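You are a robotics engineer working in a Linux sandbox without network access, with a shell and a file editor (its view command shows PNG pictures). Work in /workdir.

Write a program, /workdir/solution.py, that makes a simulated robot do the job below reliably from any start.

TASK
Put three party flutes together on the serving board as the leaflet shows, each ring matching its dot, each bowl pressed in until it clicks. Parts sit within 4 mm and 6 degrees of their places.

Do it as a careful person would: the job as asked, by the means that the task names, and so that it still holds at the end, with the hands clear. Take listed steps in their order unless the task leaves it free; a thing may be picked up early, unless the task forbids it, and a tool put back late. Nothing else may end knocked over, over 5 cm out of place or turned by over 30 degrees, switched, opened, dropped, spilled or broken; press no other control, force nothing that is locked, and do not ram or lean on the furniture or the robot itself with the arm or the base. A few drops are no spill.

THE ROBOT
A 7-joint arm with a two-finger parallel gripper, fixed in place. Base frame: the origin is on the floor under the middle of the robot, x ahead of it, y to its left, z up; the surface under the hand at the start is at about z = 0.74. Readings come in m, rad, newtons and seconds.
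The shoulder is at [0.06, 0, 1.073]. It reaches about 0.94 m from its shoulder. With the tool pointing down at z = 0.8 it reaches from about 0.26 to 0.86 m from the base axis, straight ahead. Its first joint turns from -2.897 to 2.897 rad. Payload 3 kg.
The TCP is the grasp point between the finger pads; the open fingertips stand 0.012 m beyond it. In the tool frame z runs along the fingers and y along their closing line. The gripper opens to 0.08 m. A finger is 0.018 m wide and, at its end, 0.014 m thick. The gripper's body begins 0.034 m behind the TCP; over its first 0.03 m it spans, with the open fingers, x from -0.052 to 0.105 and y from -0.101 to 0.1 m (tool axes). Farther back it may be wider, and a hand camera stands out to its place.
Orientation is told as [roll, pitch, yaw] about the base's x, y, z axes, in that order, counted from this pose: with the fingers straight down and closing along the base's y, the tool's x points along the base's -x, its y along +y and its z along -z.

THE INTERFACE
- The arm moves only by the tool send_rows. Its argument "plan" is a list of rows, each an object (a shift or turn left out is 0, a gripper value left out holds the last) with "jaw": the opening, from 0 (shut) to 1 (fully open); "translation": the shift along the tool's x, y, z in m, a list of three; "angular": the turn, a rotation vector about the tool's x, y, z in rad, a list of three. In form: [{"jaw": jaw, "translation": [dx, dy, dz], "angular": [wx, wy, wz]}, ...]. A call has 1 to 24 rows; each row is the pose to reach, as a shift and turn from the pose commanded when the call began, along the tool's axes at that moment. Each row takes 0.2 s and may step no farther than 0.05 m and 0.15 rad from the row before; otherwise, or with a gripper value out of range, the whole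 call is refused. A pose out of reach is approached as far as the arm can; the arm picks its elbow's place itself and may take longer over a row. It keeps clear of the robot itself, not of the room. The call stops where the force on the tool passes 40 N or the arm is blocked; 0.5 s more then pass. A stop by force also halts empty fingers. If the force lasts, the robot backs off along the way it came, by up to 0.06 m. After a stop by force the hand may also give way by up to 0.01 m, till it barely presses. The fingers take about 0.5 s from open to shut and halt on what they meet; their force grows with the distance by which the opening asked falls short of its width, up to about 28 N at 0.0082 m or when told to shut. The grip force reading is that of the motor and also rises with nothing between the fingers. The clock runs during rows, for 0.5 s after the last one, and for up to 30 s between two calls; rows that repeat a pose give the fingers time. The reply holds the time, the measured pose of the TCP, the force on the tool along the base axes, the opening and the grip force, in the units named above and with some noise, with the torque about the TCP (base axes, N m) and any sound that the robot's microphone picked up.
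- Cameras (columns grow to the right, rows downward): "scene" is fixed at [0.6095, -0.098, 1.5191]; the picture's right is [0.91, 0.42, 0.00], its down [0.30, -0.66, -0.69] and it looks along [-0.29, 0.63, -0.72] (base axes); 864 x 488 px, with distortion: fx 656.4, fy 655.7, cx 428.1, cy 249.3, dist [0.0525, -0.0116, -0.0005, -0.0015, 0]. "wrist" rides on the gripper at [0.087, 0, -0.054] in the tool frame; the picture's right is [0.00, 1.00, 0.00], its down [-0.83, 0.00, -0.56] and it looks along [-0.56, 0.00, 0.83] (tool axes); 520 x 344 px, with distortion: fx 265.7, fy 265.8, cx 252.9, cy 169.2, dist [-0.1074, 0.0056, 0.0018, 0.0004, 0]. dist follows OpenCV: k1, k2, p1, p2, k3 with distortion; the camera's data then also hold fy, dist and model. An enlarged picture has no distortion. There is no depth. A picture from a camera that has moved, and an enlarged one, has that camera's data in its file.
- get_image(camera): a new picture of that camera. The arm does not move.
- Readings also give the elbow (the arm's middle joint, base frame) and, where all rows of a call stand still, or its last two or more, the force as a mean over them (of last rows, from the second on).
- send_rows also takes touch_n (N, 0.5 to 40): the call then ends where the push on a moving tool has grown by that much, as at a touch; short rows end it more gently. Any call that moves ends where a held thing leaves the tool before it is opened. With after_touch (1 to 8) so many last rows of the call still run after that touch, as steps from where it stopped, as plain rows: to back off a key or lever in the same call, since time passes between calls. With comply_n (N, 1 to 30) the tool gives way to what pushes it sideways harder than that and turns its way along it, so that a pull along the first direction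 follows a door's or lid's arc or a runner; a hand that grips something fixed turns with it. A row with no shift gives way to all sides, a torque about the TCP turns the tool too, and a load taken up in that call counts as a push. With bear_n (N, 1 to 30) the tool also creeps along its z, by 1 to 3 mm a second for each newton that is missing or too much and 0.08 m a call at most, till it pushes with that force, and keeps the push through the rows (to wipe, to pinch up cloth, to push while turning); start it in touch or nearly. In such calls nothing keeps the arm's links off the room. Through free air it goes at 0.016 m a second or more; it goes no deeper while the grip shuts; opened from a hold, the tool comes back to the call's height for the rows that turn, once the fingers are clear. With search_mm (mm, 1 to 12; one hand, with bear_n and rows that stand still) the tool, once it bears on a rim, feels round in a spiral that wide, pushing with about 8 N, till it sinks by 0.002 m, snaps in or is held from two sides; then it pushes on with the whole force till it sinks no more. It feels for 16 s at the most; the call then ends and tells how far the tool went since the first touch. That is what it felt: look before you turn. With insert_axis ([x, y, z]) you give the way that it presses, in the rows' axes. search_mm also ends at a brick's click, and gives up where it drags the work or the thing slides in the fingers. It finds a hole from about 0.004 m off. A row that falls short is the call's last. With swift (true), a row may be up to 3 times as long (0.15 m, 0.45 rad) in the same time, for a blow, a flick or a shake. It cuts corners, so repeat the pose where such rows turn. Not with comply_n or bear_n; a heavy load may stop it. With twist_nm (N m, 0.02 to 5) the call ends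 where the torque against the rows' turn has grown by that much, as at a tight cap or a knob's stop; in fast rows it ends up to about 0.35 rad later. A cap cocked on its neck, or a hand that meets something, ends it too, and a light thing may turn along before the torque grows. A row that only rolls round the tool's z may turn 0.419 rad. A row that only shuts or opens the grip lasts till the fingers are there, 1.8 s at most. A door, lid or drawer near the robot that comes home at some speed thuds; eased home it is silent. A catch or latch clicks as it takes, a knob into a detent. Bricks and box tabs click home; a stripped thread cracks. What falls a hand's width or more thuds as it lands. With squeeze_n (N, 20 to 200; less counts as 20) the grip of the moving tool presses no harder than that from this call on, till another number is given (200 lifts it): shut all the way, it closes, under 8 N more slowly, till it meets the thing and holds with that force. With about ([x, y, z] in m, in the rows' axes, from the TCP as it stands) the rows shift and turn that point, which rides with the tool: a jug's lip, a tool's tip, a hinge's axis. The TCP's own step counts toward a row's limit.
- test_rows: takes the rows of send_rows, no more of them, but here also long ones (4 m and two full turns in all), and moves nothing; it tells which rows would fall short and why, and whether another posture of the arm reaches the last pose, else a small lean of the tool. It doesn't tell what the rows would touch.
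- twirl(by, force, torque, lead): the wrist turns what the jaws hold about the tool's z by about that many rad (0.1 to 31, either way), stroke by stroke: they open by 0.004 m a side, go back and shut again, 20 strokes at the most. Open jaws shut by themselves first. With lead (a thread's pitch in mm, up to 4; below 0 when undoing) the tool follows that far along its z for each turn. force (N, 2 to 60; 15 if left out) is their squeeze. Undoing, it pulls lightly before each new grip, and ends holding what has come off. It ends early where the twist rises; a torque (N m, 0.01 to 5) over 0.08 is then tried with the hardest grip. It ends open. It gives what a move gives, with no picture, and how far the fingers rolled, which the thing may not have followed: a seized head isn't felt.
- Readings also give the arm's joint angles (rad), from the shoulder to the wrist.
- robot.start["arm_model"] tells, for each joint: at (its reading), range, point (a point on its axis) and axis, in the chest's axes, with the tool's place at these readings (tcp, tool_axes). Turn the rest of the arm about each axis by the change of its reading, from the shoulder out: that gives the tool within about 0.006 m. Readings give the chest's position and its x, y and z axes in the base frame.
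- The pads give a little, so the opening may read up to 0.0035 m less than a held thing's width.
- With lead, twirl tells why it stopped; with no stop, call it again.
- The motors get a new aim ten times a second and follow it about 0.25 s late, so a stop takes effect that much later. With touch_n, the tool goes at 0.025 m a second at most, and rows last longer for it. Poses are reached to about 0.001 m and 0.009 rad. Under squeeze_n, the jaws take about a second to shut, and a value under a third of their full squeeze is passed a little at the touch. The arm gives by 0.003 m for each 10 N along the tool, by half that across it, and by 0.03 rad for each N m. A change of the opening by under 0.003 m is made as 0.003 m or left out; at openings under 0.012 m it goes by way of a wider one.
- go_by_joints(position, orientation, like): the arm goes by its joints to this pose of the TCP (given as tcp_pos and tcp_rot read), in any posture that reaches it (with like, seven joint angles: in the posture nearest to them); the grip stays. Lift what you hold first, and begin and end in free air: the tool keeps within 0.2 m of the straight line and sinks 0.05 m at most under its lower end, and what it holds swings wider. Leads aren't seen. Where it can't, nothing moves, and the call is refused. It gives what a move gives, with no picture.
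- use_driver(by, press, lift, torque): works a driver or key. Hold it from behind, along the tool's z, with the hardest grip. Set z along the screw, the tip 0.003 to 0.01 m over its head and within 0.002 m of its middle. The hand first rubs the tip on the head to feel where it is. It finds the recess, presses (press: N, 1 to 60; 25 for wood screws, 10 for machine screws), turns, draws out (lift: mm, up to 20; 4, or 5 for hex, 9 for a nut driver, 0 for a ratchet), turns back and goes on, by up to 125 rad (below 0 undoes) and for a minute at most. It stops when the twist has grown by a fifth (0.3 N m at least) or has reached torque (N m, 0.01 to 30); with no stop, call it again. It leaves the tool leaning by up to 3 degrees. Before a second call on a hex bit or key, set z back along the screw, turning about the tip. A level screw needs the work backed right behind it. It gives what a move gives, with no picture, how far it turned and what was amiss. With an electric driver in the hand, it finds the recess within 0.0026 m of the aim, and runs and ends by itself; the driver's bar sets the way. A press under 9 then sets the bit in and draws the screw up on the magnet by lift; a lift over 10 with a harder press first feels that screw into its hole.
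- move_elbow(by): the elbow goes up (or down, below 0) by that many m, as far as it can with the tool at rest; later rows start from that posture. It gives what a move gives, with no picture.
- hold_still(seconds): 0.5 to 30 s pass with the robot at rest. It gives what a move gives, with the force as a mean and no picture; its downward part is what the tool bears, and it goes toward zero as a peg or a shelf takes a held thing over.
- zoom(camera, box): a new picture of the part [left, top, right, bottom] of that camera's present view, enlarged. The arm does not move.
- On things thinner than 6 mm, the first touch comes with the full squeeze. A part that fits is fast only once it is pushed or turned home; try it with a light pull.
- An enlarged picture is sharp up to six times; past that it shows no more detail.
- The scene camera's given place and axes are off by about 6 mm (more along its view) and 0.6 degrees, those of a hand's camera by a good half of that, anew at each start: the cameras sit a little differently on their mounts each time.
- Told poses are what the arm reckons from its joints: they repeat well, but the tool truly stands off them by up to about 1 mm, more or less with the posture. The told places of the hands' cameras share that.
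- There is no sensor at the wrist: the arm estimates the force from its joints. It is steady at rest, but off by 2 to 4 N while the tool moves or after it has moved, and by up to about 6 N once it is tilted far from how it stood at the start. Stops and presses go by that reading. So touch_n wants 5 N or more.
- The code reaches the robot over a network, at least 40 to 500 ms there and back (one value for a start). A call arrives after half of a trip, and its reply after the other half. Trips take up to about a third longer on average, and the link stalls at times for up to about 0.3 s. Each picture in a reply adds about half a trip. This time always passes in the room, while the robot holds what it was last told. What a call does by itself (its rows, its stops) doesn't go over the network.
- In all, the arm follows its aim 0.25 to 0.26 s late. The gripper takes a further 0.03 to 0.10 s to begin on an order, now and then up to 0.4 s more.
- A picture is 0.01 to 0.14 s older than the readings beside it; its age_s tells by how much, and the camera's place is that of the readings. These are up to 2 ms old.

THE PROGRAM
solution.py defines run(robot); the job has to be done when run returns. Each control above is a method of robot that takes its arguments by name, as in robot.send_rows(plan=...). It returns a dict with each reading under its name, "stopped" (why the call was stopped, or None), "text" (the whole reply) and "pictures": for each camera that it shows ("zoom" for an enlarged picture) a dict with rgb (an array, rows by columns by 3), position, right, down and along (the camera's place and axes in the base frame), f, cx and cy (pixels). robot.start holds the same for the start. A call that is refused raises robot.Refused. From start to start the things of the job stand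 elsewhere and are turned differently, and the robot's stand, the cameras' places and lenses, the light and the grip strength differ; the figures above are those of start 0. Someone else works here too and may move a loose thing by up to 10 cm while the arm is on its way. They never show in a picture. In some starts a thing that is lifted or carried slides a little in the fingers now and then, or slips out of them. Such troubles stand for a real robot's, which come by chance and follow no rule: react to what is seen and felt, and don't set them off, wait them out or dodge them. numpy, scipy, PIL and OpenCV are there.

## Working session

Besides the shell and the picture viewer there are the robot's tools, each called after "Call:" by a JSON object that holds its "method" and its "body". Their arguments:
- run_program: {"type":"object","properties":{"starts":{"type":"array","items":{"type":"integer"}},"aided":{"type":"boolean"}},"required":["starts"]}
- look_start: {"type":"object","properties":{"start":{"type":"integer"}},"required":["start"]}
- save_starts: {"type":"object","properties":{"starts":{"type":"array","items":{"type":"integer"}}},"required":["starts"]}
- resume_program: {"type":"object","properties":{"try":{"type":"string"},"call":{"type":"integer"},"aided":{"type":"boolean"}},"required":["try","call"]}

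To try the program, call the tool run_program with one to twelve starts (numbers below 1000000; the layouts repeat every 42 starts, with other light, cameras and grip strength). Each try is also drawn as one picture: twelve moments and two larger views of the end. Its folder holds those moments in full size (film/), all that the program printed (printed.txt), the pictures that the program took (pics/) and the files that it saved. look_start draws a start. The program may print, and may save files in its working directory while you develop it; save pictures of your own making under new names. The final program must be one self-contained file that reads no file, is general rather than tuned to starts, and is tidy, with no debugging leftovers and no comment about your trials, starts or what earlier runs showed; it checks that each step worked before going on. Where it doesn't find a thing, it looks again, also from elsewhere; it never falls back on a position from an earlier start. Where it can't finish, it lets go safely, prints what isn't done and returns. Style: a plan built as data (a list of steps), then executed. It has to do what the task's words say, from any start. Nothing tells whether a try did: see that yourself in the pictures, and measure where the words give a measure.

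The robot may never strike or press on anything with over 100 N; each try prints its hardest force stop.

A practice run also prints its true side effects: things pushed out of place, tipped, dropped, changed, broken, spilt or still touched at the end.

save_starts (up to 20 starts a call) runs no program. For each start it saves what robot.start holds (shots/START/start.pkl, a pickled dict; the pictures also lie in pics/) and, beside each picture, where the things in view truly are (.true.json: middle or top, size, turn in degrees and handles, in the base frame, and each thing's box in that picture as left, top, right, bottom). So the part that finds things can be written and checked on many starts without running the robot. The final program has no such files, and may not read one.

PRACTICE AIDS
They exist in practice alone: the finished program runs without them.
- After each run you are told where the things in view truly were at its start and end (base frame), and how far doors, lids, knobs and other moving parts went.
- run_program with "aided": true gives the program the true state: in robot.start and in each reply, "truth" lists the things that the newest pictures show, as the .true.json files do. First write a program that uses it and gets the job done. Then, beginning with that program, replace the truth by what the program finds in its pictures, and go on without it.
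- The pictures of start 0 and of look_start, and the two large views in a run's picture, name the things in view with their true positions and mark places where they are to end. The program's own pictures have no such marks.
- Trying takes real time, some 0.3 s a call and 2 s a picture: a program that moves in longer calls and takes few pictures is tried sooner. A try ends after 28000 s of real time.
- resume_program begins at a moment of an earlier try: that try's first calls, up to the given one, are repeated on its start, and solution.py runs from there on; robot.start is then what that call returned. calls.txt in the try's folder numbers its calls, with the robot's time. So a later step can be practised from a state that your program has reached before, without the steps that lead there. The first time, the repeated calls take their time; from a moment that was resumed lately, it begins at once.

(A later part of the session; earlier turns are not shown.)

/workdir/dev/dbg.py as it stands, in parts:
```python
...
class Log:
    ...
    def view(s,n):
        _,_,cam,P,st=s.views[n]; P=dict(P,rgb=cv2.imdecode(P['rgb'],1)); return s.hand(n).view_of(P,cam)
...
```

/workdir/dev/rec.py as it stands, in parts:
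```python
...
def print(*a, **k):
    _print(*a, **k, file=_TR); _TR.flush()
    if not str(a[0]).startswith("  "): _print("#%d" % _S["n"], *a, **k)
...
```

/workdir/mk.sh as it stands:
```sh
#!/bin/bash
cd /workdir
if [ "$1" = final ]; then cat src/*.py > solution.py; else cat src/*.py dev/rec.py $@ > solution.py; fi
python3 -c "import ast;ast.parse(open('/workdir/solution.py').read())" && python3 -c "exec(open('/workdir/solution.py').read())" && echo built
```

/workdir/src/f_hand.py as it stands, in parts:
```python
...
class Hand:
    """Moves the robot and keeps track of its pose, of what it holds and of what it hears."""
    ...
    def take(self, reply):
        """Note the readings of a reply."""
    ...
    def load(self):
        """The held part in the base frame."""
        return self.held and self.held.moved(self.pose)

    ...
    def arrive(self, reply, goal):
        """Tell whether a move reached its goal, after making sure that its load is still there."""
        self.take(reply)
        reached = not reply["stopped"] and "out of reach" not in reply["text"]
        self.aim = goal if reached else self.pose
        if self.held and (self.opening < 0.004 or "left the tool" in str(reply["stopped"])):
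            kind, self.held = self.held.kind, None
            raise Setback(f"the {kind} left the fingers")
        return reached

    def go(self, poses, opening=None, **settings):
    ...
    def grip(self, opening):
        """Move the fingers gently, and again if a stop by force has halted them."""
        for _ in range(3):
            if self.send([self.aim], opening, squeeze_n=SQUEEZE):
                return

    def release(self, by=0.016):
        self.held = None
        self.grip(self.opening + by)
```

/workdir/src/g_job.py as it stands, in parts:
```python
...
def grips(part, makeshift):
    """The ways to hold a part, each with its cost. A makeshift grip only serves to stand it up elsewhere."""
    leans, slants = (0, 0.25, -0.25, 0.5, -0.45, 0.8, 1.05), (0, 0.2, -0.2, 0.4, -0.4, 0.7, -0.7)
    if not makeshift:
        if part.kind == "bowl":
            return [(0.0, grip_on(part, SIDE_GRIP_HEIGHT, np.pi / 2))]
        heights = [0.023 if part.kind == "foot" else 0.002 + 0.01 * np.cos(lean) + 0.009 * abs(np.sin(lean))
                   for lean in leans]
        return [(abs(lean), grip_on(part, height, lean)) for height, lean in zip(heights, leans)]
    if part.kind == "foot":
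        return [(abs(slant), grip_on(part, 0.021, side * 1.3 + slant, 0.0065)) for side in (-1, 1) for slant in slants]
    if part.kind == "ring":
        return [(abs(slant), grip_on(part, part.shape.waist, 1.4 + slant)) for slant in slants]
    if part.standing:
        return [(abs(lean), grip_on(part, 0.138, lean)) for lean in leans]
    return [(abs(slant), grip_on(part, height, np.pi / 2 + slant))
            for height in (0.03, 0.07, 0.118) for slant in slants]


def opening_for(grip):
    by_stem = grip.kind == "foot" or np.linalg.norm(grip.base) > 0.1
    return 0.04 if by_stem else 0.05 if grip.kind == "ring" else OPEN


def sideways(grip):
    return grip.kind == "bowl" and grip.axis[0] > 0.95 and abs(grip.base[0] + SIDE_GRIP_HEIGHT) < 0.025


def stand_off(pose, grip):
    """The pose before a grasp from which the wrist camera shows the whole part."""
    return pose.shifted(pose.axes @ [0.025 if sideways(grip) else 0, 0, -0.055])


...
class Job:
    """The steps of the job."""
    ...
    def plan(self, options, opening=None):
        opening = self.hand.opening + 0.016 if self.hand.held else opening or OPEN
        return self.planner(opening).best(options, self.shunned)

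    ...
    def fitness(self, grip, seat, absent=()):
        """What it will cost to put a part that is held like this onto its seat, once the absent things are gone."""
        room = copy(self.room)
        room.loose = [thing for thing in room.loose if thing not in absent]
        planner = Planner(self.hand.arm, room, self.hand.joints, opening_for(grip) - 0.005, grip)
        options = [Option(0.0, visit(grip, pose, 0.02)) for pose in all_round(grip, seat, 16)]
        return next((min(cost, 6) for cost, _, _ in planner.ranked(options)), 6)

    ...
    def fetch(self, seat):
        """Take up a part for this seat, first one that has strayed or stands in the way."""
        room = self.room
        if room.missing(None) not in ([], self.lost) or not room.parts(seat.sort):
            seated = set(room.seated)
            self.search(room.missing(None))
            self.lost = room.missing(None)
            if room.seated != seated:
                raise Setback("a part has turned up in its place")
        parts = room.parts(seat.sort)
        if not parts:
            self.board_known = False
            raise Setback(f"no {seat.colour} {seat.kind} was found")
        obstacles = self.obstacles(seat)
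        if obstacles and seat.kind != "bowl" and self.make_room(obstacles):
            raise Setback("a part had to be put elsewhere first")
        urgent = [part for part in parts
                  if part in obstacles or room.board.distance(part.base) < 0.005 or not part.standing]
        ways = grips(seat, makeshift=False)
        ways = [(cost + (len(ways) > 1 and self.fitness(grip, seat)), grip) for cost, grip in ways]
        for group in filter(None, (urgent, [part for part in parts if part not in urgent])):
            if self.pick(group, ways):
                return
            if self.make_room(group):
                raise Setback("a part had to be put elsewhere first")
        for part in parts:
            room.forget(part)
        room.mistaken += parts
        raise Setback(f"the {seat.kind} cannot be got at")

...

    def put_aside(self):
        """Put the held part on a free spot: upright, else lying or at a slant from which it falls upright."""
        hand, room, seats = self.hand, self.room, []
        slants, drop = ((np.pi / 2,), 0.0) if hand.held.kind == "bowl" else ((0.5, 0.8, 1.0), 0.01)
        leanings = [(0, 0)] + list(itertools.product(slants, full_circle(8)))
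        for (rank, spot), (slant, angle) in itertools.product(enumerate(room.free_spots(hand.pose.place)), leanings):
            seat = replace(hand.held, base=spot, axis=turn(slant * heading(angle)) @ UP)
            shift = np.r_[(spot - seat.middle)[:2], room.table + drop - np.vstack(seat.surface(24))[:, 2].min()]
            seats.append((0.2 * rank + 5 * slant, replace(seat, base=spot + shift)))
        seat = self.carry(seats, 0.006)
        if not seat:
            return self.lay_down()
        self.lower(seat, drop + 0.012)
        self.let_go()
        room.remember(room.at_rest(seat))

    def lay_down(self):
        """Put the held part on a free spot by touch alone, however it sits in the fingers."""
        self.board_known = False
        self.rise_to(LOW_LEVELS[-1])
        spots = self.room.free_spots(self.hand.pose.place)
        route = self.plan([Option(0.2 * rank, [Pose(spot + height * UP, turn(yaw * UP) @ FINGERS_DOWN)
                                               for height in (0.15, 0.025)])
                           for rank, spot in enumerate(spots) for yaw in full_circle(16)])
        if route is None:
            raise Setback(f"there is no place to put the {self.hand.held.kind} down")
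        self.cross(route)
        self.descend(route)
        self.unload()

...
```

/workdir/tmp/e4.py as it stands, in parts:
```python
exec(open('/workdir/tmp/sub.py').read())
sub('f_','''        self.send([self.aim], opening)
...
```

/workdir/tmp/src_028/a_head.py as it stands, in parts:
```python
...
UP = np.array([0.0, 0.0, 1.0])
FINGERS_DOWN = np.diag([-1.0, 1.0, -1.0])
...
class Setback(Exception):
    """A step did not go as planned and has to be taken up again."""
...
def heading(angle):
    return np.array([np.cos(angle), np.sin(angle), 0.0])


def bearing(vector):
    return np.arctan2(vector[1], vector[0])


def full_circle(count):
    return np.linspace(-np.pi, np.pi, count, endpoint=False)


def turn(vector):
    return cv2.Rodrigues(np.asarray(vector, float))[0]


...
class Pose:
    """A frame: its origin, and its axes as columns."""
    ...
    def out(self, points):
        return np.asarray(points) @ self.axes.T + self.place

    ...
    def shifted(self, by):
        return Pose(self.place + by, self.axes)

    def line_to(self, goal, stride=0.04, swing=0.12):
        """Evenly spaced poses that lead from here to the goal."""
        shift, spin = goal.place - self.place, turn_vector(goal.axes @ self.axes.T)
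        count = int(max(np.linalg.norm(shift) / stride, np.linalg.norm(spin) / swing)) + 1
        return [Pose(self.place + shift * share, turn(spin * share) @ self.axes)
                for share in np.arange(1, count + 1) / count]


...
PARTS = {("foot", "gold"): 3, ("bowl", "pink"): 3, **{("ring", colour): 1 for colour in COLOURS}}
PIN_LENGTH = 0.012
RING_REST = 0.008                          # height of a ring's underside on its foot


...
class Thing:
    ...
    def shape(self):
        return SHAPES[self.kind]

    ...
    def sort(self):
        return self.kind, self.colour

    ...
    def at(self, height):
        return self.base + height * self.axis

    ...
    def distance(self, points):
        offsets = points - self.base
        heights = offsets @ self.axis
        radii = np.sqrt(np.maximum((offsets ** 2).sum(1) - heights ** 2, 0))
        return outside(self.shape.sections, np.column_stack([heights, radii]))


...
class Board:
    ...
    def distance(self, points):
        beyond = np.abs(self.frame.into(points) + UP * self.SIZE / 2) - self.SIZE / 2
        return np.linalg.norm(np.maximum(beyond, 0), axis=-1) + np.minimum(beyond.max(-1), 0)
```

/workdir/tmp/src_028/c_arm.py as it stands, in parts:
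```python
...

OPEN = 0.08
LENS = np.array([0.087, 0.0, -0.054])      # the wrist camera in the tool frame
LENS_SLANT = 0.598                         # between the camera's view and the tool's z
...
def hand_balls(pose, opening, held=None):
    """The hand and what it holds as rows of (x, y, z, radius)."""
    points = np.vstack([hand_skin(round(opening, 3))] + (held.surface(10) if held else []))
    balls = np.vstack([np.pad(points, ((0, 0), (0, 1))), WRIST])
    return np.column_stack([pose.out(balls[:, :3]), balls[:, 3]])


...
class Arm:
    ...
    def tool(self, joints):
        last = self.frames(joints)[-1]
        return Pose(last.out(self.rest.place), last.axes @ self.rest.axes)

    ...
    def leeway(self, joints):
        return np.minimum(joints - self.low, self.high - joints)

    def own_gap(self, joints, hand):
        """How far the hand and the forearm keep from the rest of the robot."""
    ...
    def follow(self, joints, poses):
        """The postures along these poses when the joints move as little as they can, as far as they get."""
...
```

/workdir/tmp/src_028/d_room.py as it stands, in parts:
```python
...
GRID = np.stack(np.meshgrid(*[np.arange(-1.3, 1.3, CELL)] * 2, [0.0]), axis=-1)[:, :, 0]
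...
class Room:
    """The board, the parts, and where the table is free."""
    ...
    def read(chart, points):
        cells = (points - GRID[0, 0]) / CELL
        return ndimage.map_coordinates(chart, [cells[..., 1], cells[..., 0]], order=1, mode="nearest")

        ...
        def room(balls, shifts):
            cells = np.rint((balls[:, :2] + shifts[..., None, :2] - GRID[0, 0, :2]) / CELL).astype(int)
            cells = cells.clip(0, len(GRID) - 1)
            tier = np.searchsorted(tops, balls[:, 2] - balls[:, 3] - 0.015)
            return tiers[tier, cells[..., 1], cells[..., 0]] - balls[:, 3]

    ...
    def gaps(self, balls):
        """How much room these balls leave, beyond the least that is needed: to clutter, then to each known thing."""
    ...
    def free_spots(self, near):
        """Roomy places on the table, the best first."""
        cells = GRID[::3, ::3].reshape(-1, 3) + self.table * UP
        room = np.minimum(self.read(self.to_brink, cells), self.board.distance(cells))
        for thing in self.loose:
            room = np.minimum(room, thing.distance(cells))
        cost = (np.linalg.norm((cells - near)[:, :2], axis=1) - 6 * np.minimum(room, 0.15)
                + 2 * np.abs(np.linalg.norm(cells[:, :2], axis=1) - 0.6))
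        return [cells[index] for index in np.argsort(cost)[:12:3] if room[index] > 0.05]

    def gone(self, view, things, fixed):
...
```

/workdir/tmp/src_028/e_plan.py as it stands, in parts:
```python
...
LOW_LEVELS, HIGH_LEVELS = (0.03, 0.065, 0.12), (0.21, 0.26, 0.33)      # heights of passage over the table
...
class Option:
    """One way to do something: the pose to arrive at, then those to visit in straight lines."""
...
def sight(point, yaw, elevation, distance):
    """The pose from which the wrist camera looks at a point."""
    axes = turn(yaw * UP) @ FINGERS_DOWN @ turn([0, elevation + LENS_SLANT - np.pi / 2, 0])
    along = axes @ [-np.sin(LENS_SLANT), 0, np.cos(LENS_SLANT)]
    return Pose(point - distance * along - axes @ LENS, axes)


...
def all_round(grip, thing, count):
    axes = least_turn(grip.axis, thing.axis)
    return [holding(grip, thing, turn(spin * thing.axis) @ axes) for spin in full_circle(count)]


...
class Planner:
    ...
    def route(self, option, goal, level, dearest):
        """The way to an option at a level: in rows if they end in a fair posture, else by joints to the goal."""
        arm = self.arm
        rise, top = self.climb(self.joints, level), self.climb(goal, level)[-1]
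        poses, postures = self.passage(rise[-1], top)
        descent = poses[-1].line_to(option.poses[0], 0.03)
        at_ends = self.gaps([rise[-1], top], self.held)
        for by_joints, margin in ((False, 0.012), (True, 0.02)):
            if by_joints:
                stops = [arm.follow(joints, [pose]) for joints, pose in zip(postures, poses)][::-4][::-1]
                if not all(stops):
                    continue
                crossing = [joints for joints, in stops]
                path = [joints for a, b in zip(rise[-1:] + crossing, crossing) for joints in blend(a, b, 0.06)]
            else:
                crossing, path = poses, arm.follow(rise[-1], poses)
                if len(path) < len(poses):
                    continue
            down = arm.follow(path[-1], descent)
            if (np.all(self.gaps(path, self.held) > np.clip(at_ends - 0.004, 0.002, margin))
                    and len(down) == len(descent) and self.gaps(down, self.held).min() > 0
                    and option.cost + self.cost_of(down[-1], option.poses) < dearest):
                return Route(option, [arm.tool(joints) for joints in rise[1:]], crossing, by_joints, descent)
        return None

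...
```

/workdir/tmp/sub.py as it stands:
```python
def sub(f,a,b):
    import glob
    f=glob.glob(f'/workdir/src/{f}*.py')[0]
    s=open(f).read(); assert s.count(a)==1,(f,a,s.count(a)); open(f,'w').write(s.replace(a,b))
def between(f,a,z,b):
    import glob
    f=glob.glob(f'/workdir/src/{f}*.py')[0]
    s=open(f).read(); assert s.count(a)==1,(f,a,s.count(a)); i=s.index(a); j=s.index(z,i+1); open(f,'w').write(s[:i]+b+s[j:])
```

View /workdir/tmp/b.png

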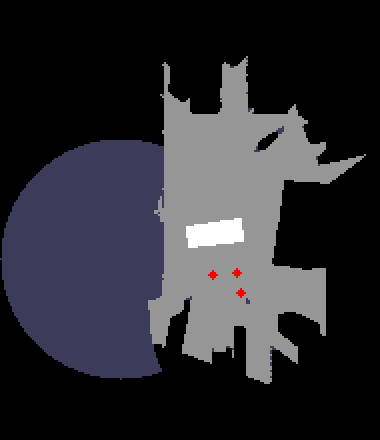

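```bash
cd /workdir && sed -n 195,319p src/b_view.py
```

```text
        """Distances of edge pixels from the thing's outline, in units of what a good fit leaves."""
        leeway = 0.0007 if thing.kind == "bowl" else 0.0003
        return outside(self.outlines(thing), edges) / max(0.5, leeway * self.scale(thing.middle))

    def support(self, thing):
        """The share of the thing's expected outline that the picture bears out."""
        edges, expected = self.edges(thing, 0.003)
        return np.sum(np.abs(self.misfit(thing, edges)) < 3) / expected

    def spill(self, thing, others):
        """The share of the thing's outline beyond which a like colour goes on, other things apart."""
        pixels, normals = self.rim(thing)
        pixels = pixels + (3 + 0.003 * self.scale(thing.middle)) * normals
        hue, tolerance, least, _ = TINTS[thing.colour]
        like = (np.abs((self.hue - hue + 180) % 360 - 180) < tolerance + 10) & (self.saturation > 0.8 * least)
        return self.sample(like & ~self.hidden & ~self.cover(others, 0.003), pixels).mean()

    def blobs(self, mask, least):
        """The middles and half widths of the thick places in a mask, thickest first."""
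        thickness = cv2.distanceTransform(mask, cv2.DIST_L2, 5)
        for _ in range(25):
            _, half_width, _, pixel = cv2.minMaxLoc(thickness)
            if half_width < least:
                return
            yield np.array(pixel, float), half_width
            cv2.circle(thickness, pixel, int(1.8 * half_width) + 1, 0, -1)


def soften(misfit):
    """Residuals that give stray edge pixels little say."""
    return np.sign(misfit) * np.sqrt(np.log1p(misfit ** 2))


def adjust(views, build, count, reaches):
    """The values, each of spread 1, for which the things build(values) lie on their pictured outlines."""
    values = np.zeros(count)
    for reach in reaches:
        found = [(view, index, view.edges(thing, reach)[0])
                 for index, thing in enumerate(build(values)) for view in views]

        def residuals(trial):
            things, slack = build(trial), reach / reaches[-1]
            return np.concatenate([trial / slack] + [soften(view.misfit(things[index], edges) / slack)
                                                     for view, index, edges in found if len(edges)])

        def slopes(trial):
            here = residuals(trial)
            return np.column_stack([(residuals(trial + step) - here) / 1e-3 for step in 1e-3 * np.eye(count)])

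        values = least_squares(residuals, values, slopes, method="lm", max_nfev=10, ftol=1e-3).x
    return values


def fit(views, thing, freedom, axes=np.eye(3), reaches=(0.012, 0.005, 0.002)):
    """The thing, moved within the given freedom (along the given axes) onto its pictured outline."""
    freedom = np.array(freedom, float)
    free = np.flatnonzero(freedom)

    def build(values):
        change = np.zeros(6)
        change[free] = values * freedom[free]
        spin = turn(axes @ change[3:])
        return [thing.moved(Pose(thing.middle + axes @ change[:3] - spin @ thing.middle, spin))]

    return build(adjust(views, build, len(free), reaches))[0]


def match(view, thing, freedom, frame=None, crowd=1500):
    """The thing, moved in a frame so that all its contours lie on the picture's edges, and how well they do.

    This is finer than a fit to the thing's colour. A crowd of trial moves is bred from its best members
    while the picture is made ever sharper.
    """
    def moves(trials):
        spins = Rotation.from_rotvec((trials * freedom)[:, 3:] @ frame.axes.T).as_matrix()
        return frame.out((trials * freedom)[:, :3]) - spins @ frame.place, spins

    frame, dice = frame or Pose(thing.middle, np.eye(3)), np.random.default_rng(0)
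    best, core = Pose(np.zeros(3), np.eye(3)), np.vstack(thing.surface(8, 0.75))
    trials = dice.normal(size=(2 * crowd, 6)) * dice.uniform(0, 1.5, (2 * crowd, 1))
    for blur in np.geomspace(3.5, 0.3, 14):
        moved = thing.moved(best)
        points, normals = view.trace(view.loops(moved, tinted=False), 400, moved.circles(thing.shape.creases, 48))
        shown = view.shows(view.project(points))
        if shown.sum() < 40:
            return thing, 0.0
        shifts, spins = moves(trials)
        contours, cores = (part @ spins.transpose(0, 2, 1) + shifts[:, None]
                           for part in (best.into(points[shown]), core))
        scores = view.agreement(contours, normals[shown], blur) * np.clip(2.5 * view.tint(cores, thing.colour), 0.1, 1)
        order = np.argsort(-scores / np.prod(1 + trials ** 2, axis=1) ** 0.04)[:40]
        best = Pose(shifts[order[0]], spins[order[0]])
        a, b, c = trials[dice.choice(order, (3, crowd))]
        trials = np.vstack([trials[order], a + 0.6 * (b - c) + 0.02 * blur * dice.normal(size=(crowd, 6))])
    return thing.moved(best), scores[order[0]]


def fit_board(views, board, shift=0.01, angle=0.1):
    def build(values):
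        return board.nudged(np.r_[shift * values[:2], 0], angle * values[2])

    return build(adjust(views, lambda values: build(values).dots, 3, (0.008, 0.002)))


def find_board(view, top):
    """The board in a view: three evenly spaced dots in a row with dark recesses beside them."""
    spots = []
    for colour in COLOURS:
        seen = [(view.on_level(pixel, top), size) for pixel, size in view.blobs(view.mask(colour), 1.5)]
        spots.append([spot for spot, size in seen if 0.3 < size / view.scale(spot) / SHAPES["dot"].radius < 1.5])
    for trio in itertools.product(*spots):
        for order in itertools.permutations(range(3)):
            first, middle, last = (trio[index] for index in order)
            if (abs(np.linalg.norm(last - first) - 2 * Board.PITCH) > 0.014
                    or np.linalg.norm((first + last) / 2 - middle) > 0.008):
                continue
            axes = turn(bearing(last - first) * UP)
            board = Board(Pose(middle - Board.DOT_Y * axes[:, 1], axes), tuple(COLOURS[index] for index in order))
            row = board.frame.out([[k * Board.PITCH / 2, Board.RECESS_Y, 0] for k in range(-2, 3)])
            whiteness = view.sample(view.rgb.min(2), view.project(row))
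            if whiteness[1::2].mean() > 1.3 * whiteness[::2].mean():
                return fit_board([view], board)
    return None
```

```bash
cd /workdir && cp -r src tmp/src_031 && grep -n "SWUNG\|SLID\|NEARBY =\|ANYHOW =" src/b_view.py; cat tmp/mkresume.py; cat > solution.py <<'EOF'
def run(robot):
    for k in range(3):
        r=robot.hold_still(seconds=0.5); print(r['grip_width'],r['gripper_force'],r['stopped'],r['tcp_pos'],r['tcp_rot'])
    for c in ('wrist','scene'):
        r=robot.get_image(camera=c); print([(x['centre'],x['tilt']) for x in r['truth'] if 'bowl' in x['name']])
EOF
```

```text
11:ANYHOW = (0.02, 0.02, 0.02, 0.4, 0.4, 0.4)
12:NEARBY = (0.004, 0.004, 0.0003, 0, 0, 0.03)
15:SLID = {"foot": (0.0003, 0.0007, 0.006, 0.003, 0.005, 0), "ring": (0.0006, 0.0007, 0.006, 0.003, 0.005, 0),
17:SWUNG = (0.004, 0.0007, 0.007, 0.003, 0.15, 0)
exec(open('dev/data.py').read())
import base64,zlib
L=Log(sys.argv[1]); m=int(sys.argv[2]); n=min(k for k in L.views if k>m); st=L.views[n][4]
blob=base64.b64encode(zlib.compress(pickle.dumps((L.R.start,st['mounts'],st['room'])))).decode()
open('tmp/resume.py','w').write('''

import base64 as _b, zlib as _z
_start,_mounts,_st=_pk.loads(_z.decompress(_b.b64decode("%s")))
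def _run(robot):
    robot.start={**_start,**robot.start,"pictures":{}}
    for k in ("arm_model","chest position","chest axes"): robot.start[k]=_start[k]
    job=Job(robot); r=job.room; job.hand.mounts=_mounts; job.hand.held=_st["held"] and Thing(*_st["held"])
    r.loose=[Thing(*t) for t in _st["loose"]]; r.seated=_st["seated"]; r.table=_st["table"]; r.centre=_st["centre"]
    r.board=Board(Pose(*_st["board"][:2]),_st["board"][2]); r.bare=np.unpackbits(_st["bare"])[:r.bare.size].reshape(r.bare.shape)>0
    r.measure_room(); job.board_known=True; job.clicked={s for s in r.seated if s[0]=="bowl"}
    left=execute(job,build_plan(job)); job.stand_clear(); print("left",[s.name for s in left])
'''%blob)
```

Call:
{"method": "resume_program", "body": {"try": "031_start128", "call": 202, "aided": true}}

```text
start 128: the program ran to its end; ended at 303 s after 5 calls; force stops 0; side effects: flute bowl1 is still touched; picture: runs/032_start128/film.png
truly, at the start (base frame, m): 
truly, at the end (base frame, m): serving board middle [0.337, 0.406, 0.749], turned 68.0 degrees; flute foot middle [0.36, 0.492, 0.768], turned 121.0 degrees; red marker ring middle [0.295, 0.329, 0.765], turned 150.0 degrees; flute foot middle [0.327, 0.411, 0.768], turned -103.0 degrees; teal marker ring middle [0.326, 0.41, 0.765], turned 86.0 degrees; flute foot middle [0.295, 0.329, 0.768], turned 38.0 degrees; purple marker ring middle [0.361, 0.492, 0.765], turned -14.0 degrees; flute bowl middle [0.522, 0.235, 0.816], turned -69.0 degrees; flute bowl middle [0.57, 0.392, 0.932], turned -111.0 degrees; flute bowl middle [0.643, 0.482, 0.816], turned -20.0 degrees; flute leaflet middle [0.634, 0.709, 0.873], turned -44.0 degrees
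0.0092 42.9 None [0.5654, 0.3739, 0.8929] [1.628, -1.152, 0.881]
0.0092 42.7 None [0.5654, 0.3739, 0.8929] [1.628, -1.152, 0.881]
0.0092 42.9 None [0.5654, 0.3739, 0.8929] [1.628, -1.152, 0.881]
[([0.522, 0.235, 0.816], 180), ([0.57, 0.392, 0.932], 24), ([0.643, 0.482, 0.816], 180)]
[([0.522, 0.235, 0.816], 180), ([0.57, 0.392, 0.932], 24), ([0.643, 0.482, 0.816], 180)]
```

```bash
cd /workdir && cat > tmp/e1.py <<'EOF'
exec(open('/workdir/tmp/sub.py').read())
sub('a_','''PIN_LENGTH = 0.012
''','''PIN_LENGTH = 0.012
STEM = 0.118                               # from a bowl's rim to the middle of its stem
''')
sub('f_','''        self.take(reply)
        reached = not reply["stopped"] and "out of reach" not in reply["text"]
        self.aim = goal if reached else self.pose
        if self.held and (self.opening < 0.004 or "left the tool" in str(reply["stopped"])):
            kind, self.held = self.held.kind, None
            raise Setback(f"the {kind} left the fingers")
        return reached
''','''        least = max(self.opening / 2, SHUT)
        self.take(reply)
        reached = not reply["stopped"] and "out of reach" not in reply["text"]
        self.aim = goal if reached else self.pose
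        if self.held and (self.opening < least or "left the tool" in str(reply["stopped"])):
            raise Setback(self.slipped())
        return reached

    def slipped(self):
        """Feel what has become of a load that has slipped, and tell it: a bowl may be caught by its stem."""
        part = self.held
        self.take(self.robot.hold_still(seconds=1.0))
        if self.opening < SHUT:
            self.release()
            return f"the {part.kind} left the fingers"
        if part.kind == "bowl" and self.opening < part.shape.radius:
            self.held = replace(part, base=part.at(-STEM - part.base @ part.axis))
        return f"the {part.kind} slid in the fingers"
''')
sub('c_','OPEN = 0.08\n','OPEN, SHUT = 0.08, 0.004\n')
sub('g_','for height in (0.03, 0.07, 0.118)','for height in (0.03, 0.07, STEM)')
sub('e_','''        at_ends = self.gaps([rise[-1], top], self.held)
''','''        needed = self.gaps([rise[-1], top], self.held) - 0.004
        if level < HIGH_LEVELS[-1]:        # the highest way may also lead out of a tight corner
            needed = needed.clip(0.002)
''')
sub('e_','> np.clip(at_ends - 0.004, 0.002, margin))','> np.minimum(needed, margin))')
between('d_','''        """Roomy places on the table, the best first."""''','''        cells = GRID[::3''','''        """Roomy places on the table, well apart, the best first."""
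''')
sub('d_','''        return [cells[index] for index in np.argsort(cost)[:12:3] if room[index] > 0.05]
''','''        spots = []
        for cell in cells[room > 0.05][np.argsort(cost[room > 0.05])]:
            if all(np.linalg.norm(cell - spot) > 0.07 for spot in spots):
                spots.append(cell)
        return spots[:12]
''')
sub('g_','''        for (rank, spot), (slant, angle) in itertools.product(enumerate(room.free_spots(hand.pose.place)), leanings):
''','''        for (cost, spot), (slant, angle) in itertools.product(self.handy_spots(), leanings):
''')
sub('g_','seats.append((0.2 * rank + 5 * slant,','seats.append((cost + 5 * slant,')
sub('g_','''    def put_aside(self):
''','''    def handy_spots(self):
        """A few free spots for the held part, each with a cost that tells how hard it is to take up again there."""
        hand = self.hand
        (_, grip), *_ = grips(hand.held, makeshift=False)
        spots = [(0.1 * rank + self.fitness(grip, replace(grip, base=spot, axis=UP)), spot)
                 for rank, spot in enumerate(self.room.free_spots(hand.pose.place))]
        return sorted(spots, key=lambda pair: pair[0])[:4]

    def put_aside(self):
''')
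sub('g_','''        spots = self.room.free_spots(self.hand.pose.place)
        route = self.plan([Option(0.2 * rank, [Pose(spot + height * UP, turn(yaw * UP) @ FINGERS_DOWN)
                                               for height in (0.15, 0.025)])
                           for rank, spot in enumerate(spots) for yaw in full_circle(16)])
''','''        route = self.plan([Option(cost, [Pose(spot + height * UP, turn(yaw * UP) @ FINGERS_DOWN)
                                         for height in (0.15, 0.025)])
                           for cost, spot in self.handy_spots() for yaw in full_circle(16)])
''')
sub('g_','''        urgent = [part for part in parts
                  if part in obstacles or room.board.distance(part.base) < 0.005 or not part.standing]
''','''        strays = sorted((part for part in parts if room.board.distance(part.base) < 0.005 or not part.standing),
                        key=lambda part: room.board.distance(part.middle))
        groups = [[part] for part in strays] + [
            [part for part in parts if part not in strays and (part in obstacles) == first] for first in (True, False)]
''')
sub('g_','for group in filter(None, (urgent, [part for part in parts if part not in urgent])):','for group in filter(None, groups):')
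EOF
python3 tmp/e1.py && ./mk.sh && cat > tmp/t34.py <<'EOF'
exec(open('dev/data.py').read())
def job_at(L,n):
    j=Job.__new__(Job); j.hand=L.hand(n); j.room=L.room(n); j.shunned=[]; return j
L=Log('031_start127'); n=min(k for k in L.views if k>183); j=job_at(L,n); t=time.time()
print([(round(c,2),s[:2]) for c,s in j.handy_spots()],time.time()-t)
g=grips(j.hand.held,False)[0][1]
print([(s[:2],round(j.fitness(g,replace(g,base=s,axis=UP)),2)) for s in j.room.free_spots(j.hand.pose.place)])
L=Log('031_start128'); n=min(k for k in L.views if k>222); j=job_at(L,n)
for part in j.room.loose:
  for mk in (False,True):
    for op,ways in itertools.groupby(grips(part,mk),lambda w:opening_for(w[1])):
        options = [Option(cost + 0.4 * (1 + pose.axes[2, 2]), [stand_off(pose, grip), pose], part, grip) for cost, grip in ways for pose in all_round(grip, part, 48 if sideways(grip) else 24)]
        r=j.plan(options,op); print(part.base,mk,op,r and (r.option.cost,r.option.grip.base))
EOF
python3 tmp/t34.py
```

```text
built
[(np.float64(1.42), array([0.5 , 0.35])), (np.float64(1.48), array([0.44, 0.41])), (np.float64(1.64), array([0.38, 0.47])), (np.float64(1.72), array([0.41, 0.32]))] 1.1976091861724854
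[(array([ 0.56, -0.22]), 6), (array([ 0.47, -0.25]), 6), (array([ 0.65, -0.22]), 6), (array([ 0.47, -0.37]), 6), (array([ 0.71, -0.16]), np.float64(2.15)), (array([0.5 , 0.35]), np.float64(0.92)), (array([0.44, 0.41]), np.float64(0.88)), (array([0.38, 0.47]), np.float64(0.94)), (array([0.41, 0.32]), np.float64(0.92)), (array([0.59, 0.35]), np.float64(0.86)), (array([ 0.5 , -0.16]), 6), (array([0.62, 0.02]), 6)]
[0.5222 0.2354 0.7394] False 0.08 (np.float64(0.39999999999999997), array([-0.055,  0.   ,  0.002]))
[0.5222 0.2354 0.7394] True 0.04 (np.float64(0.0), array([0.  , 0.  , 0.14]))
[0.447  0.4084 0.7634] False 0.08 None
[0.447  0.4084 0.7634] True 0.08 None
[0.447  0.4084 0.7634] True 0.04 (np.float64(0.2161967516028292), array([-0.1156,  0.    ,  0.0254]))
[0.5739 0.4012 0.7634] False 0.08 (np.float64(4.4408920985006264e-17), array([-0.055,  0.   ,  0.002]))
[0.5739 0.4012 0.7634] True 0.08 (np.float64(4.4408920985006264e-17), array([-0.03 ,  0.   ,  0.002]))
[0.5739 0.4012 0.7634] True 0.04 None
```

```bash
cd /workdir && cat > tmp/t35.py <<'EOF'
exec(open('/workdir/dev/data.py').read())
seen={}
for f in glob.glob('shots/*/start.pkl'):
    seen[int(f.split('/')[1])]={k:v for k,v in pickle.load(open(f,'rb')).items() if k!='pictures'}
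for f in sorted(glob.glob('runs/0[23]*/log.pkl')):
    s=int(f.split('start')[1].split('/')[0])
    if s not in seen and s>41: seen[s]=pickle.load(open(f,'rb'))[0][1]
pickle.dump(seen,open('tmp/starts.pkl','wb'))
rows=[]
for s,st in sorted(seen.items()):
    class R: start=st
    h=Hand(R); rows.append((h.arm.own_gap(h.joints,hand_balls(h.pose,OPEN)),s,h.pose.place,h.arm.leeway(h.joints).min()))
rows.sort(key=lambda r:r[0]); print(len(rows)); [print(r) for r in rows[:8]]; print(min(r[3] for r in rows),min(r[2][2] for r in rows))
EOF
python3 tmp/t35.py; ls runs/031_start126/ runs/031_start126/film | head -20
```

```text
112
(np.float64(-0.0362879319606694), 126, array([-0.0653,  0.4052,  1.0297]), np.float64(0.39593999999999996))
(np.float64(-0.005595117248798409), 0, array([0.0062, 0.433 , 1.0686]), np.float64(0.59694))
(np.float64(0.005445713305939591), 102, array([ 0.3788, -0.1565,  1.0545]), np.float64(0.35787000000000013))
(np.float64(0.006784184468091946), 112, array([ 0.3791, -0.124 ,  1.0358]), np.float64(0.28786999999999985))
(np.float64(0.01601165074291029), 51, array([-0.0011,  0.4522,  1.0053]), np.float64(0.5359400000000001))
(np.float64(0.031549109124615594), 81, array([0.057 , 0.4252, 1.0573]), np.float64(0.55687))
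(np.float64(0.045799941247603955), 17, array([ 0.433 , -0.1389,  1.0653]), np.float64(0.4888699999999999))
(np.float64(0.0479589976399561), 11, array([ 0.4272, -0.0444,  1.0854]), np.float64(0.45187))
0.28786999999999985 0.9796
runs/031_start126/:
film
film.png
log.pkl
pics
printed.txt
solution.py
trace.txt

runs/031_start126/film:
00_0s.png
01_0s.png
02_0s.png
03_0s.png
04_0s.png
05_0s.png
06_0s.png
07_0s.png
08_0s.png
09_0s.png
```

```bash
cd /workdir && cat > tmp/t36.py <<'EOF'
exec(open('/workdir/dev/data.py').read())
rng=np.random.default_rng(int(sys.argv[1]))
for run in sys.argv[2:]:
    L=Log(run); v=L.view(0); out=[]
    for k in range(14):
        j=Job.__new__(Job); j.hand=h=Hand(L.R); j.room=r=Room(v); j.shunned=[]
        if k:
            goal=h.pose.shifted(rng.uniform(-0.06,0.06,3)); h.joints=h.arm.follow(h.joints,h.pose.line_to(goal,0.01))[-1]; h.pose=h.arm.tool(h.joints)
        middle=bearing(r.centre); side=1 if bearing(h.pose.place)>middle else -1
        point=0.66*heading(middle+side*0.5)+r.table*UP
        options = [Option(abs(yaw) + 2 * abs(tilt) + 5 * abs(step),[sight(point, bearing(point) + yaw, 1.3 + tilt, 0.5 + step)])
                   for yaw in (0, -0.3, 0.3, -0.7, 0.7) for tilt in (0, -0.2, 0.2, -0.4) for step in (0, -0.05, 0.05, 0.1, 0.17)]
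        t=time.time(); route=j.plan(options)
        out.append('%.3f:%s'%(h.arm.own_gap(h.joints,hand_balls(h.pose,OPEN)),route and 'RJ'[route.by_joints]+str(len(route.rise))))
    print(run,' '.join(out),flush=True)
EOF
(python3 tmp/t36.py 0 031_start126 '*_start102' '*_start51' > tmp/o1.txt &  python3 tmp/t36.py 1 031_start126 '*_start112' > tmp/o2.txt; wait); cat tmp/o1.txt tmp/o2.txt
```

```text
031_start126 -0.036:R2 -0.030:R4 -0.050:R1 -0.019:R2 0.023:R4 -0.020:R1 -0.030:R2 -0.045:R4 -0.051:R2 -0.034:R0 -0.000:R2 -0.025:R4 -0.020:R3 -0.021:R1
*_start102 0.005:R0 -0.005:R2 0.026:R0 0.051:R0 -0.044:R0 -0.014:R3 0.007:R0 0.069:R3 0.028:R3 0.016:R0 -0.028:R2 -0.043:R0 -0.011:R1 -0.016:R0
*_start51 0.016:R3 0.035:R0 0.009:R0 0.029:R0 0.008:R0 0.094:R5 0.075:R0 0.037:R0 0.047:R4 0.083:R4 -0.000:J0 0.013:R3 0.042:R5 0.021:R0
031_start126 -0.036:R2 0.007:R4 -0.012:R3 -0.019:R2 -0.047:R2 -0.023:R3 -0.049:R3 -0.064:R1 -0.050:R0 0.003:R0 -0.057:R0 -0.044:R2 -0.019:R1 -0.061:R2
*_start112 0.007:R2 -0.035:R1 0.011:R0 0.000:R0 -0.024:R1 0.033:R0 -0.020:R1 0.037:R2 -0.005:R0 0.032:R3 -0.025:R1 0.064:R0 0.044:R0 -0.036:R0
```

```bash
cd /workdir && ./mk.sh && rm -f trace.txt && df -h . | tail -1
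```

```text
built
/dev/vda        252G  9.5G   72G  12% /
```

Call:
{"method": "run_program", "body": {"starts": [126,127,128,122,130,134,135,136,137,138,139,140]}}

```text
start 126: the program ran to its end; ended at 450 s after 302 calls; force stops 0; side effects: none; picture: runs/033_start126/film.png
truly, at the start (base frame, m): 
truly, at the end (base frame, m): serving board middle [0.357, 0.527, 0.749], turned -45.0 degrees; flute foot middle [0.427, 0.471, 0.768], turned -75.0 degrees; red marker ring middle [0.302, 0.596, 0.765], turned 78.0 degrees; flute foot middle [0.364, 0.533, 0.768], turned 56.0 degrees; teal marker ring middle [0.364, 0.533, 0.765], turned -155.0 degrees; flute foot middle [0.302, 0.596, 0.768], turned 121.0 degrees; purple marker ring middle [0.426, 0.471, 0.765], turned 160.0 degrees; flute bowl middle [0.302, 0.596, 0.848], turned 142.0 degrees; flute bowl middle [0.427, 0.471, 0.848], turned -114.0 degrees; flute bowl middle [0.364, 0.533, 0.848], turned 145.0 degrees; flute leaflet middle [0.647, 0.699, 0.873], turned -49.0 degrees
#32 put the foot at the red dot: the foot is not as it was seen
#302 The three flutes are put together.
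#302 END calls=302 clock=450 cpu=62

start 127: the program ran to its end; ended at 596 s after 343 calls; force stops 0; side effects: none; picture: runs/033_start127/film.png
truly, at the start (base frame, m): serving board middle [0.472, 0.127, 0.749], turned 7.0 degrees; flute foot middle [0.444, 0.262, 0.756], turned 141.0 degrees; red marker ring middle [0.514, 0.001, 0.745], turned -84.0 degrees; flute foot middle [0.534, 0.49, 0.756], turned -18.0 degrees; teal marker ring middle [0.336, 0.32, 0.745], turned -5.0 degrees; flute foot middle [0.557, 0.274, 0.756], turned 63.0 degrees; purple marker ring middle [0.593, 0.376, 0.745], turned -35.0 degrees; flute bowl middle [0.457, -0.084, 0.816], turned -68.0 degrees; flute bowl middle [0.6, -0.165, 0.816], turned -122.0 degrees; flute bowl middle [0.579, -0.067, 0.816], turned -96.0 degrees
truly, at the end (base frame, m): serving board middle [0.472, 0.127, 0.749], turned 7.0 degrees; flute foot middle [0.384, 0.126, 0.768], turned 88.0 degrees; red marker ring middle [0.384, 0.127, 0.765], turned -136.0 degrees; flute foot middle [0.558, 0.149, 0.768], turned -70.0 degrees; teal marker ring middle [0.472, 0.136, 0.765], turned -38.0 degrees; flute foot middle [0.472, 0.137, 0.768], turned 94.0 degrees; purple marker ring middle [0.558, 0.148, 0.765], turned -51.0 degrees; flute bowl middle [0.472, 0.137, 0.848], turned 108.0 degrees; flute bowl middle [0.558, 0.149, 0.848], turned 78.0 degrees; flute bowl middle [0.384, 0.126, 0.848], turned -174.0 degrees
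#195 put the bowl at the purple dot: a part had to be put elsewhere first
#249 put the bowl at the teal dot: a part had to be put elsewhere first
#343 The three flutes are put together.
#343 END calls=343 clock=596 cpu=83

start 128: the program ran to its end; ended at 448 s after 291 calls; force stops 0; side effects: none; picture: runs/033_start128/film.png
truly, at the start (base frame, m): 
truly, at the end (base frame, m): serving board middle [0.337, 0.406, 0.749], turned 68.0 degrees; flute foot middle [0.359, 0.492, 0.768], turned 121.0 degrees; red marker ring middle [0.295, 0.328, 0.765], turned 60.0 degrees; flute foot middle [0.327, 0.411, 0.768], turned -111.0 degrees; teal marker ring middle [0.327, 0.411, 0.765], turned 87.0 degrees; flute foot middle [0.296, 0.328, 0.768], turned 48.0 degrees; purple marker ring middle [0.359, 0.493, 0.765], turned -15.0 degrees; flute bowl middle [0.327, 0.411, 0.848], turned -28.0 degrees; flute bowl middle [0.359, 0.492, 0.848], turned -91.0 degrees; flute bowl middle [0.296, 0.328, 0.848], turned -121.0 degrees
#157 put the ring at the red dot: the ring left the fingers
#291 The three flutes are put together.
#291 END calls=291 clock=448 cpu=63

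start 122: the program ran to its end; ended at 539 s after 288 calls; force stops 0; side effects: none; picture: runs/033_start122/film.png
truly, at the start (base frame, m): 
truly, at the end (base frame, m): serving board middle [0.395, 0.537, 0.749], turned -47.0 degrees; flute foot middle [0.464, 0.479, 0.768], turned 17.0 degrees; red marker ring middle [0.342, 0.607, 0.765], turned 157.0 degrees; flute foot middle [0.402, 0.545, 0.768], turned -35.0 degrees; teal marker ring middle [0.402, 0.545, 0.765], turned -60.0 degrees; flute foot middle [0.343, 0.607, 0.768], turned -44.0 degrees; purple marker ring middle [0.463, 0.479, 0.765], turned -41.0 degrees; flute bowl middle [0.402, 0.545, 0.848], turned -128.0 degrees; flute bowl middle [0.343, 0.607, 0.848], turned -101.0 degrees; flute bowl middle [0.464, 0.479, 0.848], turned -120.0 degrees; flute leaflet middle [0.539, 0.817, 0.873], turned -56.0 degrees
#137 put the ring at the teal dot: the ring left the fingers
#288 The three flutes are put together.
#288 END calls=288 clock=538 cpu=59

start 130: the program ran to its end; ended at 596 s after 339 calls; force stops 0; side effects: none; picture: runs/033_start130/film.png
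truly, at the start (base frame, m): 
truly, at the end (base frame, m): serving board middle [0.544, 0.107, 0.749], turned 155.0 degrees; flute foot middle [0.619, 0.06, 0.768], turned 111.0 degrees; red marker ring middle [0.618, 0.06, 0.765], turned -37.0 degrees; flute foot middle [0.539, 0.097, 0.768], turned 110.0 degrees; teal marker ring middle [0.54, 0.097, 0.765], turned 9.0 degrees; flute foot middle [0.461, 0.135, 0.768], turned 14.0 degrees; purple marker ring middle [0.461, 0.135, 0.765], turned 139.0 degrees; flute bowl middle [0.619, 0.06, 0.848], turned 174.0 degrees; flute bowl middle [0.539, 0.097, 0.848], turned -175.0 degrees; flute bowl middle [0.461, 0.135, 0.848], turned -146.0 degrees
#339 The three flutes are put together.
#339 END calls=339 clock=595 cpu=66

start 134: the program ran to its end; ended at 538 s after 382 calls; force stops 0; side effects: none; picture: runs/033_start134/film.png
truly, at the start (base frame, m): serving board middle [0.493, 0.526, 0.749], turned -62.0 degrees; flute foot middle [0.242, 0.656, 0.756], turned 44.0 degrees; red marker ring middle [0.679, 0.305, 0.745], turned -166.0 degrees; flute foot middle [0.325, 0.696, 0.756], turned -82.0 degrees; teal marker ring middle [0.304, 0.457, 0.745], turned -63.0 degrees; flute foot middle [0.437, 0.78, 0.756], turned -43.0 degrees; purple marker ring middle [0.674, 0.53, 0.745], turned -7.0 degrees; flute bowl middle [0.485, 0.304, 0.816], turned -40.0 degrees; flute bowl middle [0.598, 0.288, 0.816], turned -27.0 degrees; flute bowl middle [0.691, 0.385, 0.816], turned -53.0 degrees
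truly, at the end (base frame, m): serving board middle [0.493, 0.526, 0.749], turned -62.0 degrees; flute foot middle [0.46, 0.608, 0.768], turned 10.0 degrees; red marker ring middle [0.46, 0.608, 0.765], turned 160.0 degrees; flute foot middle [0.502, 0.531, 0.768], turned -136.0 degrees; teal marker ring middle [0.502, 0.53, 0.765], turned -73.0 degrees; flute foot middle [0.543, 0.452, 0.768], turned -135.0 degrees; purple marker ring middle [0.543, 0.452, 0.765], turned 55.0 degrees; flute bowl middle [0.502, 0.531, 0.848], turned 119.0 degrees; flute bowl middle [0.46, 0.608, 0.848], turned 45.0 degrees; flute bowl middle [0.543, 0.452, 0.848], turned -135.0 degrees; flute leaflet middle [0.779, 0.654, 0.873], turned -44.0 degrees
#107 put the ring at the red dot: the ring left the fingers
#242 put the bowl at the red dot: the bowl was not seen in its place
#382 The three flutes are put together.
#382 END calls=382 clock=538 cpu=70

start 135: the program ran to its end; ended at 474 s after 324 calls; force stops 0; side effects: none; picture: runs/033_start135/film.png
truly, at the start (base frame, m): 
truly, at the end (base frame, m): serving board middle [0.299, 0.54, 0.749], turned -42.0 degrees; flute foot middle [0.242, 0.606, 0.768], turned 53.0 degrees; red marker ring middle [0.241, 0.606, 0.765], turned -75.0 degrees; flute foot middle [0.372, 0.488, 0.768], turned 12.0 degrees; teal marker ring middle [0.307, 0.547, 0.765], turned -179.0 degrees; flute foot middle [0.307, 0.547, 0.768], turned 108.0 degrees; purple marker ring middle [0.372, 0.487, 0.765], turned 122.0 degrees; flute bowl middle [0.307, 0.547, 0.848], turned -105.0 degrees; flute bowl middle [0.242, 0.606, 0.848], turned -126.0 degrees; flute bowl middle [0.372, 0.488, 0.848], turned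 -83.0 degrees; flute leaflet middle [0.503, 0.835, 0.873], turned -58.0 degrees
#107 put the foot at the purple dot: the foot was not seen to sit well in the fingers
#324 The three flutes are put together.
#324 END calls=324 clock=474 cpu=66

start 136: the program ran to its end; ended at 483 s after 292 calls; force stops 0; side effects: none; picture: runs/033_start136/film.png
truly, at the start (base frame, m): 
truly, at the end (base frame, m): serving board middle [0.497, 0.532, 0.749], turned -46.0 degrees; flute foot middle [0.444, 0.602, 0.768], turned -79.0 degrees; red marker ring middle [0.443, 0.602, 0.765], turned 80.0 degrees; flute foot middle [0.505, 0.538, 0.768], turned -52.0 degrees; teal marker ring middle [0.505, 0.538, 0.765], turned 159.0 degrees; flute foot middle [0.566, 0.476, 0.768], turned -56.0 degrees; purple marker ring middle [0.567, 0.475, 0.765], turned 178.0 degrees; flute bowl middle [0.444, 0.602, 0.848], turned -154.0 degrees; flute bowl middle [0.505, 0.538, 0.848], turned -138.0 degrees; flute bowl middle [0.566, 0.476, 0.848], turned -135.0 degrees; flute leaflet middle [0.806, 0.708, 0.873], turned -51.0 degrees
#292 The three flutes are put together.
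#292 END calls=292 clock=483 cpu=60

start 137: the program ran to its end; ended at 530 s after 284 calls; force stops 0; side effects: none; picture: runs/033_start137/film.png
truly, at the start (base frame, m): serving board middle [0.451, 0.084, 0.749], turned -170.0 degrees; flute foot middle [0.454, 0.413, 0.756], turned 174.0 degrees; red marker ring middle [0.718, -0.236, 0.745], turned -8.0 degrees; flute foot middle [0.539, 0.348, 0.756], turned 8.0 degrees; teal marker ring middle [0.641, 0.221, 0.745], turned -130.0 degrees; flute foot middle [0.667, 0.411, 0.756], turned -65.0 degrees; purple marker ring middle [0.595, -0.226, 0.745], turned -84.0 degrees; flute bowl middle [0.484, -0.085, 0.816], turned -80.0 degrees; flute bowl middle [0.531, -0.165, 0.816], turned -67.0 degrees; flute bowl middle [0.674, -0.057, 0.816], turned -70.0 degrees; e-shaped letter middle [0.64, -0.374, 0.794], turned -90.0 degrees; s-shaped letter middle [0.64, -0.45, 0.794], turned 90.0 degrees; r-shaped letter middle [0.64, -0.526, 0.795], turned -90.0 degrees
truly, at the end (base frame, m): serving board middle [0.451, 0.084, 0.749], turned -170.0 degrees; flute foot middle [0.452, 0.074, 0.768], turned 160.0 degrees; red marker ring middle [0.539, 0.089, 0.765], turned 53.0 degrees; flute foot middle [0.539, 0.089, 0.768], turned -30.0 degrees; teal marker ring middle [0.452, 0.074, 0.765], turned -63.0 degrees; flute foot middle [0.365, 0.059, 0.768], turned 62.0 degrees; purple marker ring middle [0.366, 0.059, 0.765], turned -62.0 degrees; flute bowl middle [0.539, 0.089, 0.848], turned 163.0 degrees; flute bowl middle [0.452, 0.074, 0.848], turned -150.0 degrees; flute bowl middle [0.365, 0.059, 0.848], turned -155.0 degrees
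#284 The three flutes are put together.
#284 END calls=284 clock=530 cpu=69

start 138: the program ran to its end; ended at 440 s after 283 calls; force stops 0; side effects: none; picture: runs/033_start138/film.png
truly, at the start (base frame, m): 
truly, at the end (base frame, m): serving board middle [0.303, 0.402, 0.749], turned 58.0 degrees; flute foot middle [0.295, 0.408, 0.768], turned 107.0 degrees; red marker ring middle [0.248, 0.333, 0.765], turned 42.0 degrees; flute foot middle [0.342, 0.483, 0.768], turned 93.0 degrees; teal marker ring middle [0.294, 0.408, 0.765], turned 35.0 degrees; flute foot middle [0.248, 0.333, 0.768], turned 75.0 degrees; purple marker ring middle [0.342, 0.483, 0.765], turned 104.0 degrees; flute bowl middle [0.342, 0.483, 0.848], turned -56.0 degrees; flute bowl middle [0.295, 0.408, 0.848], turned -96.0 degrees; flute bowl middle [0.248, 0.333, 0.848], turned -50.0 degrees
#32 put the foot at the purple dot: the foot is not as it was seen
#279 put the bowl at the red dot: the bowl was not seen in its place
#283 The three flutes are put together.
#283 END calls=283 clock=440 cpu=64

start 139: the program ran to its end; ended at 416 s after 273 calls; force stops 0; side effects: none; picture: runs/033_start139/film.png
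truly, at the start (base frame, m): 
truly, at the end (base frame, m): serving board middle [0.573, 0.129, 0.749], turned -86.0 degrees; flute foot middle [0.582, 0.129, 0.768], turned -58.0 degrees; red marker ring middle [0.576, 0.217, 0.765], turned -14.0 degrees; flute foot middle [0.576, 0.217, 0.768], turned 30.0 degrees; teal marker ring middle [0.582, 0.129, 0.765], turned 127.0 degrees; flute foot middle [0.589, 0.041, 0.768], turned 116.0 degrees; purple marker ring middle [0.589, 0.041, 0.765], turned 19.0 degrees; flute bowl middle [0.576, 0.217, 0.848], turned -170.0 degrees; flute bowl middle [0.582, 0.129, 0.848], turned 146.0 degrees; flute bowl middle [0.589, 0.041, 0.848], turned -132.0 degrees; flute leaflet middle [0.905, 0.021, 0.873], turned -94.0 degrees
#273 The three flutes are put together.
#273 END calls=273 clock=416 cpu=56

start 140: the program ran to its end; ended at 496 s after 325 calls; force stops 0; side effects: none; picture: runs/033_start140/film.png
truly, at the start (base frame, m): serving board middle [0.219, 0.634, 0.749], turned -1.0 degrees; flute foot middle [0.211, 0.75, 0.756], turned -172.0 degrees; red marker ring middle [0.485, 0.671, 0.745], turned -122.0 degrees; flute foot middle [0.169, 0.459, 0.756], turned 49.0 degrees; teal marker ring middle [0.015, 0.826, 0.745], turned 126.0 degrees; flute foot middle [-0.15, 0.727, 0.756], turned -22.0 degrees; purple marker ring middle [0.259, 0.461, 0.745], turned 165.0 degrees; flute bowl middle [0.389, 0.496, 0.816], turned -32.0 degrees; flute bowl middle [0.467, 0.562, 0.816], turned -15.0 degrees; flute bowl middle [0.423, 0.753, 0.816], turned 34.0 degrees
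truly, at the end (base frame, m): serving board middle [0.219, 0.634, 0.749], turned -1.0 degrees; flute foot middle [0.218, 0.644, 0.768], turned -127.0 degrees; red marker ring middle [0.13, 0.648, 0.765], turned -83.0 degrees; flute foot middle [0.13, 0.647, 0.768], turned 65.0 degrees; teal marker ring middle [0.218, 0.644, 0.765], turned 50.0 degrees; flute foot middle [0.306, 0.641, 0.768], turned -82.0 degrees; purple marker ring middle [0.307, 0.641, 0.765], turned -180.0 degrees; flute bowl middle [0.306, 0.641, 0.848], turned -148.0 degrees; flute bowl middle [0.218, 0.644, 0.848], turned 135.0 degrees; flute bowl middle [0.13, 0.647, 0.848], turned 139.0 degrees; flute leaflet middle [0.285, 0.978, 0.873], turned 5.0 degrees
#325 The three flutes are put together.
#325 END calls=325 clock=496 cpu=62
```

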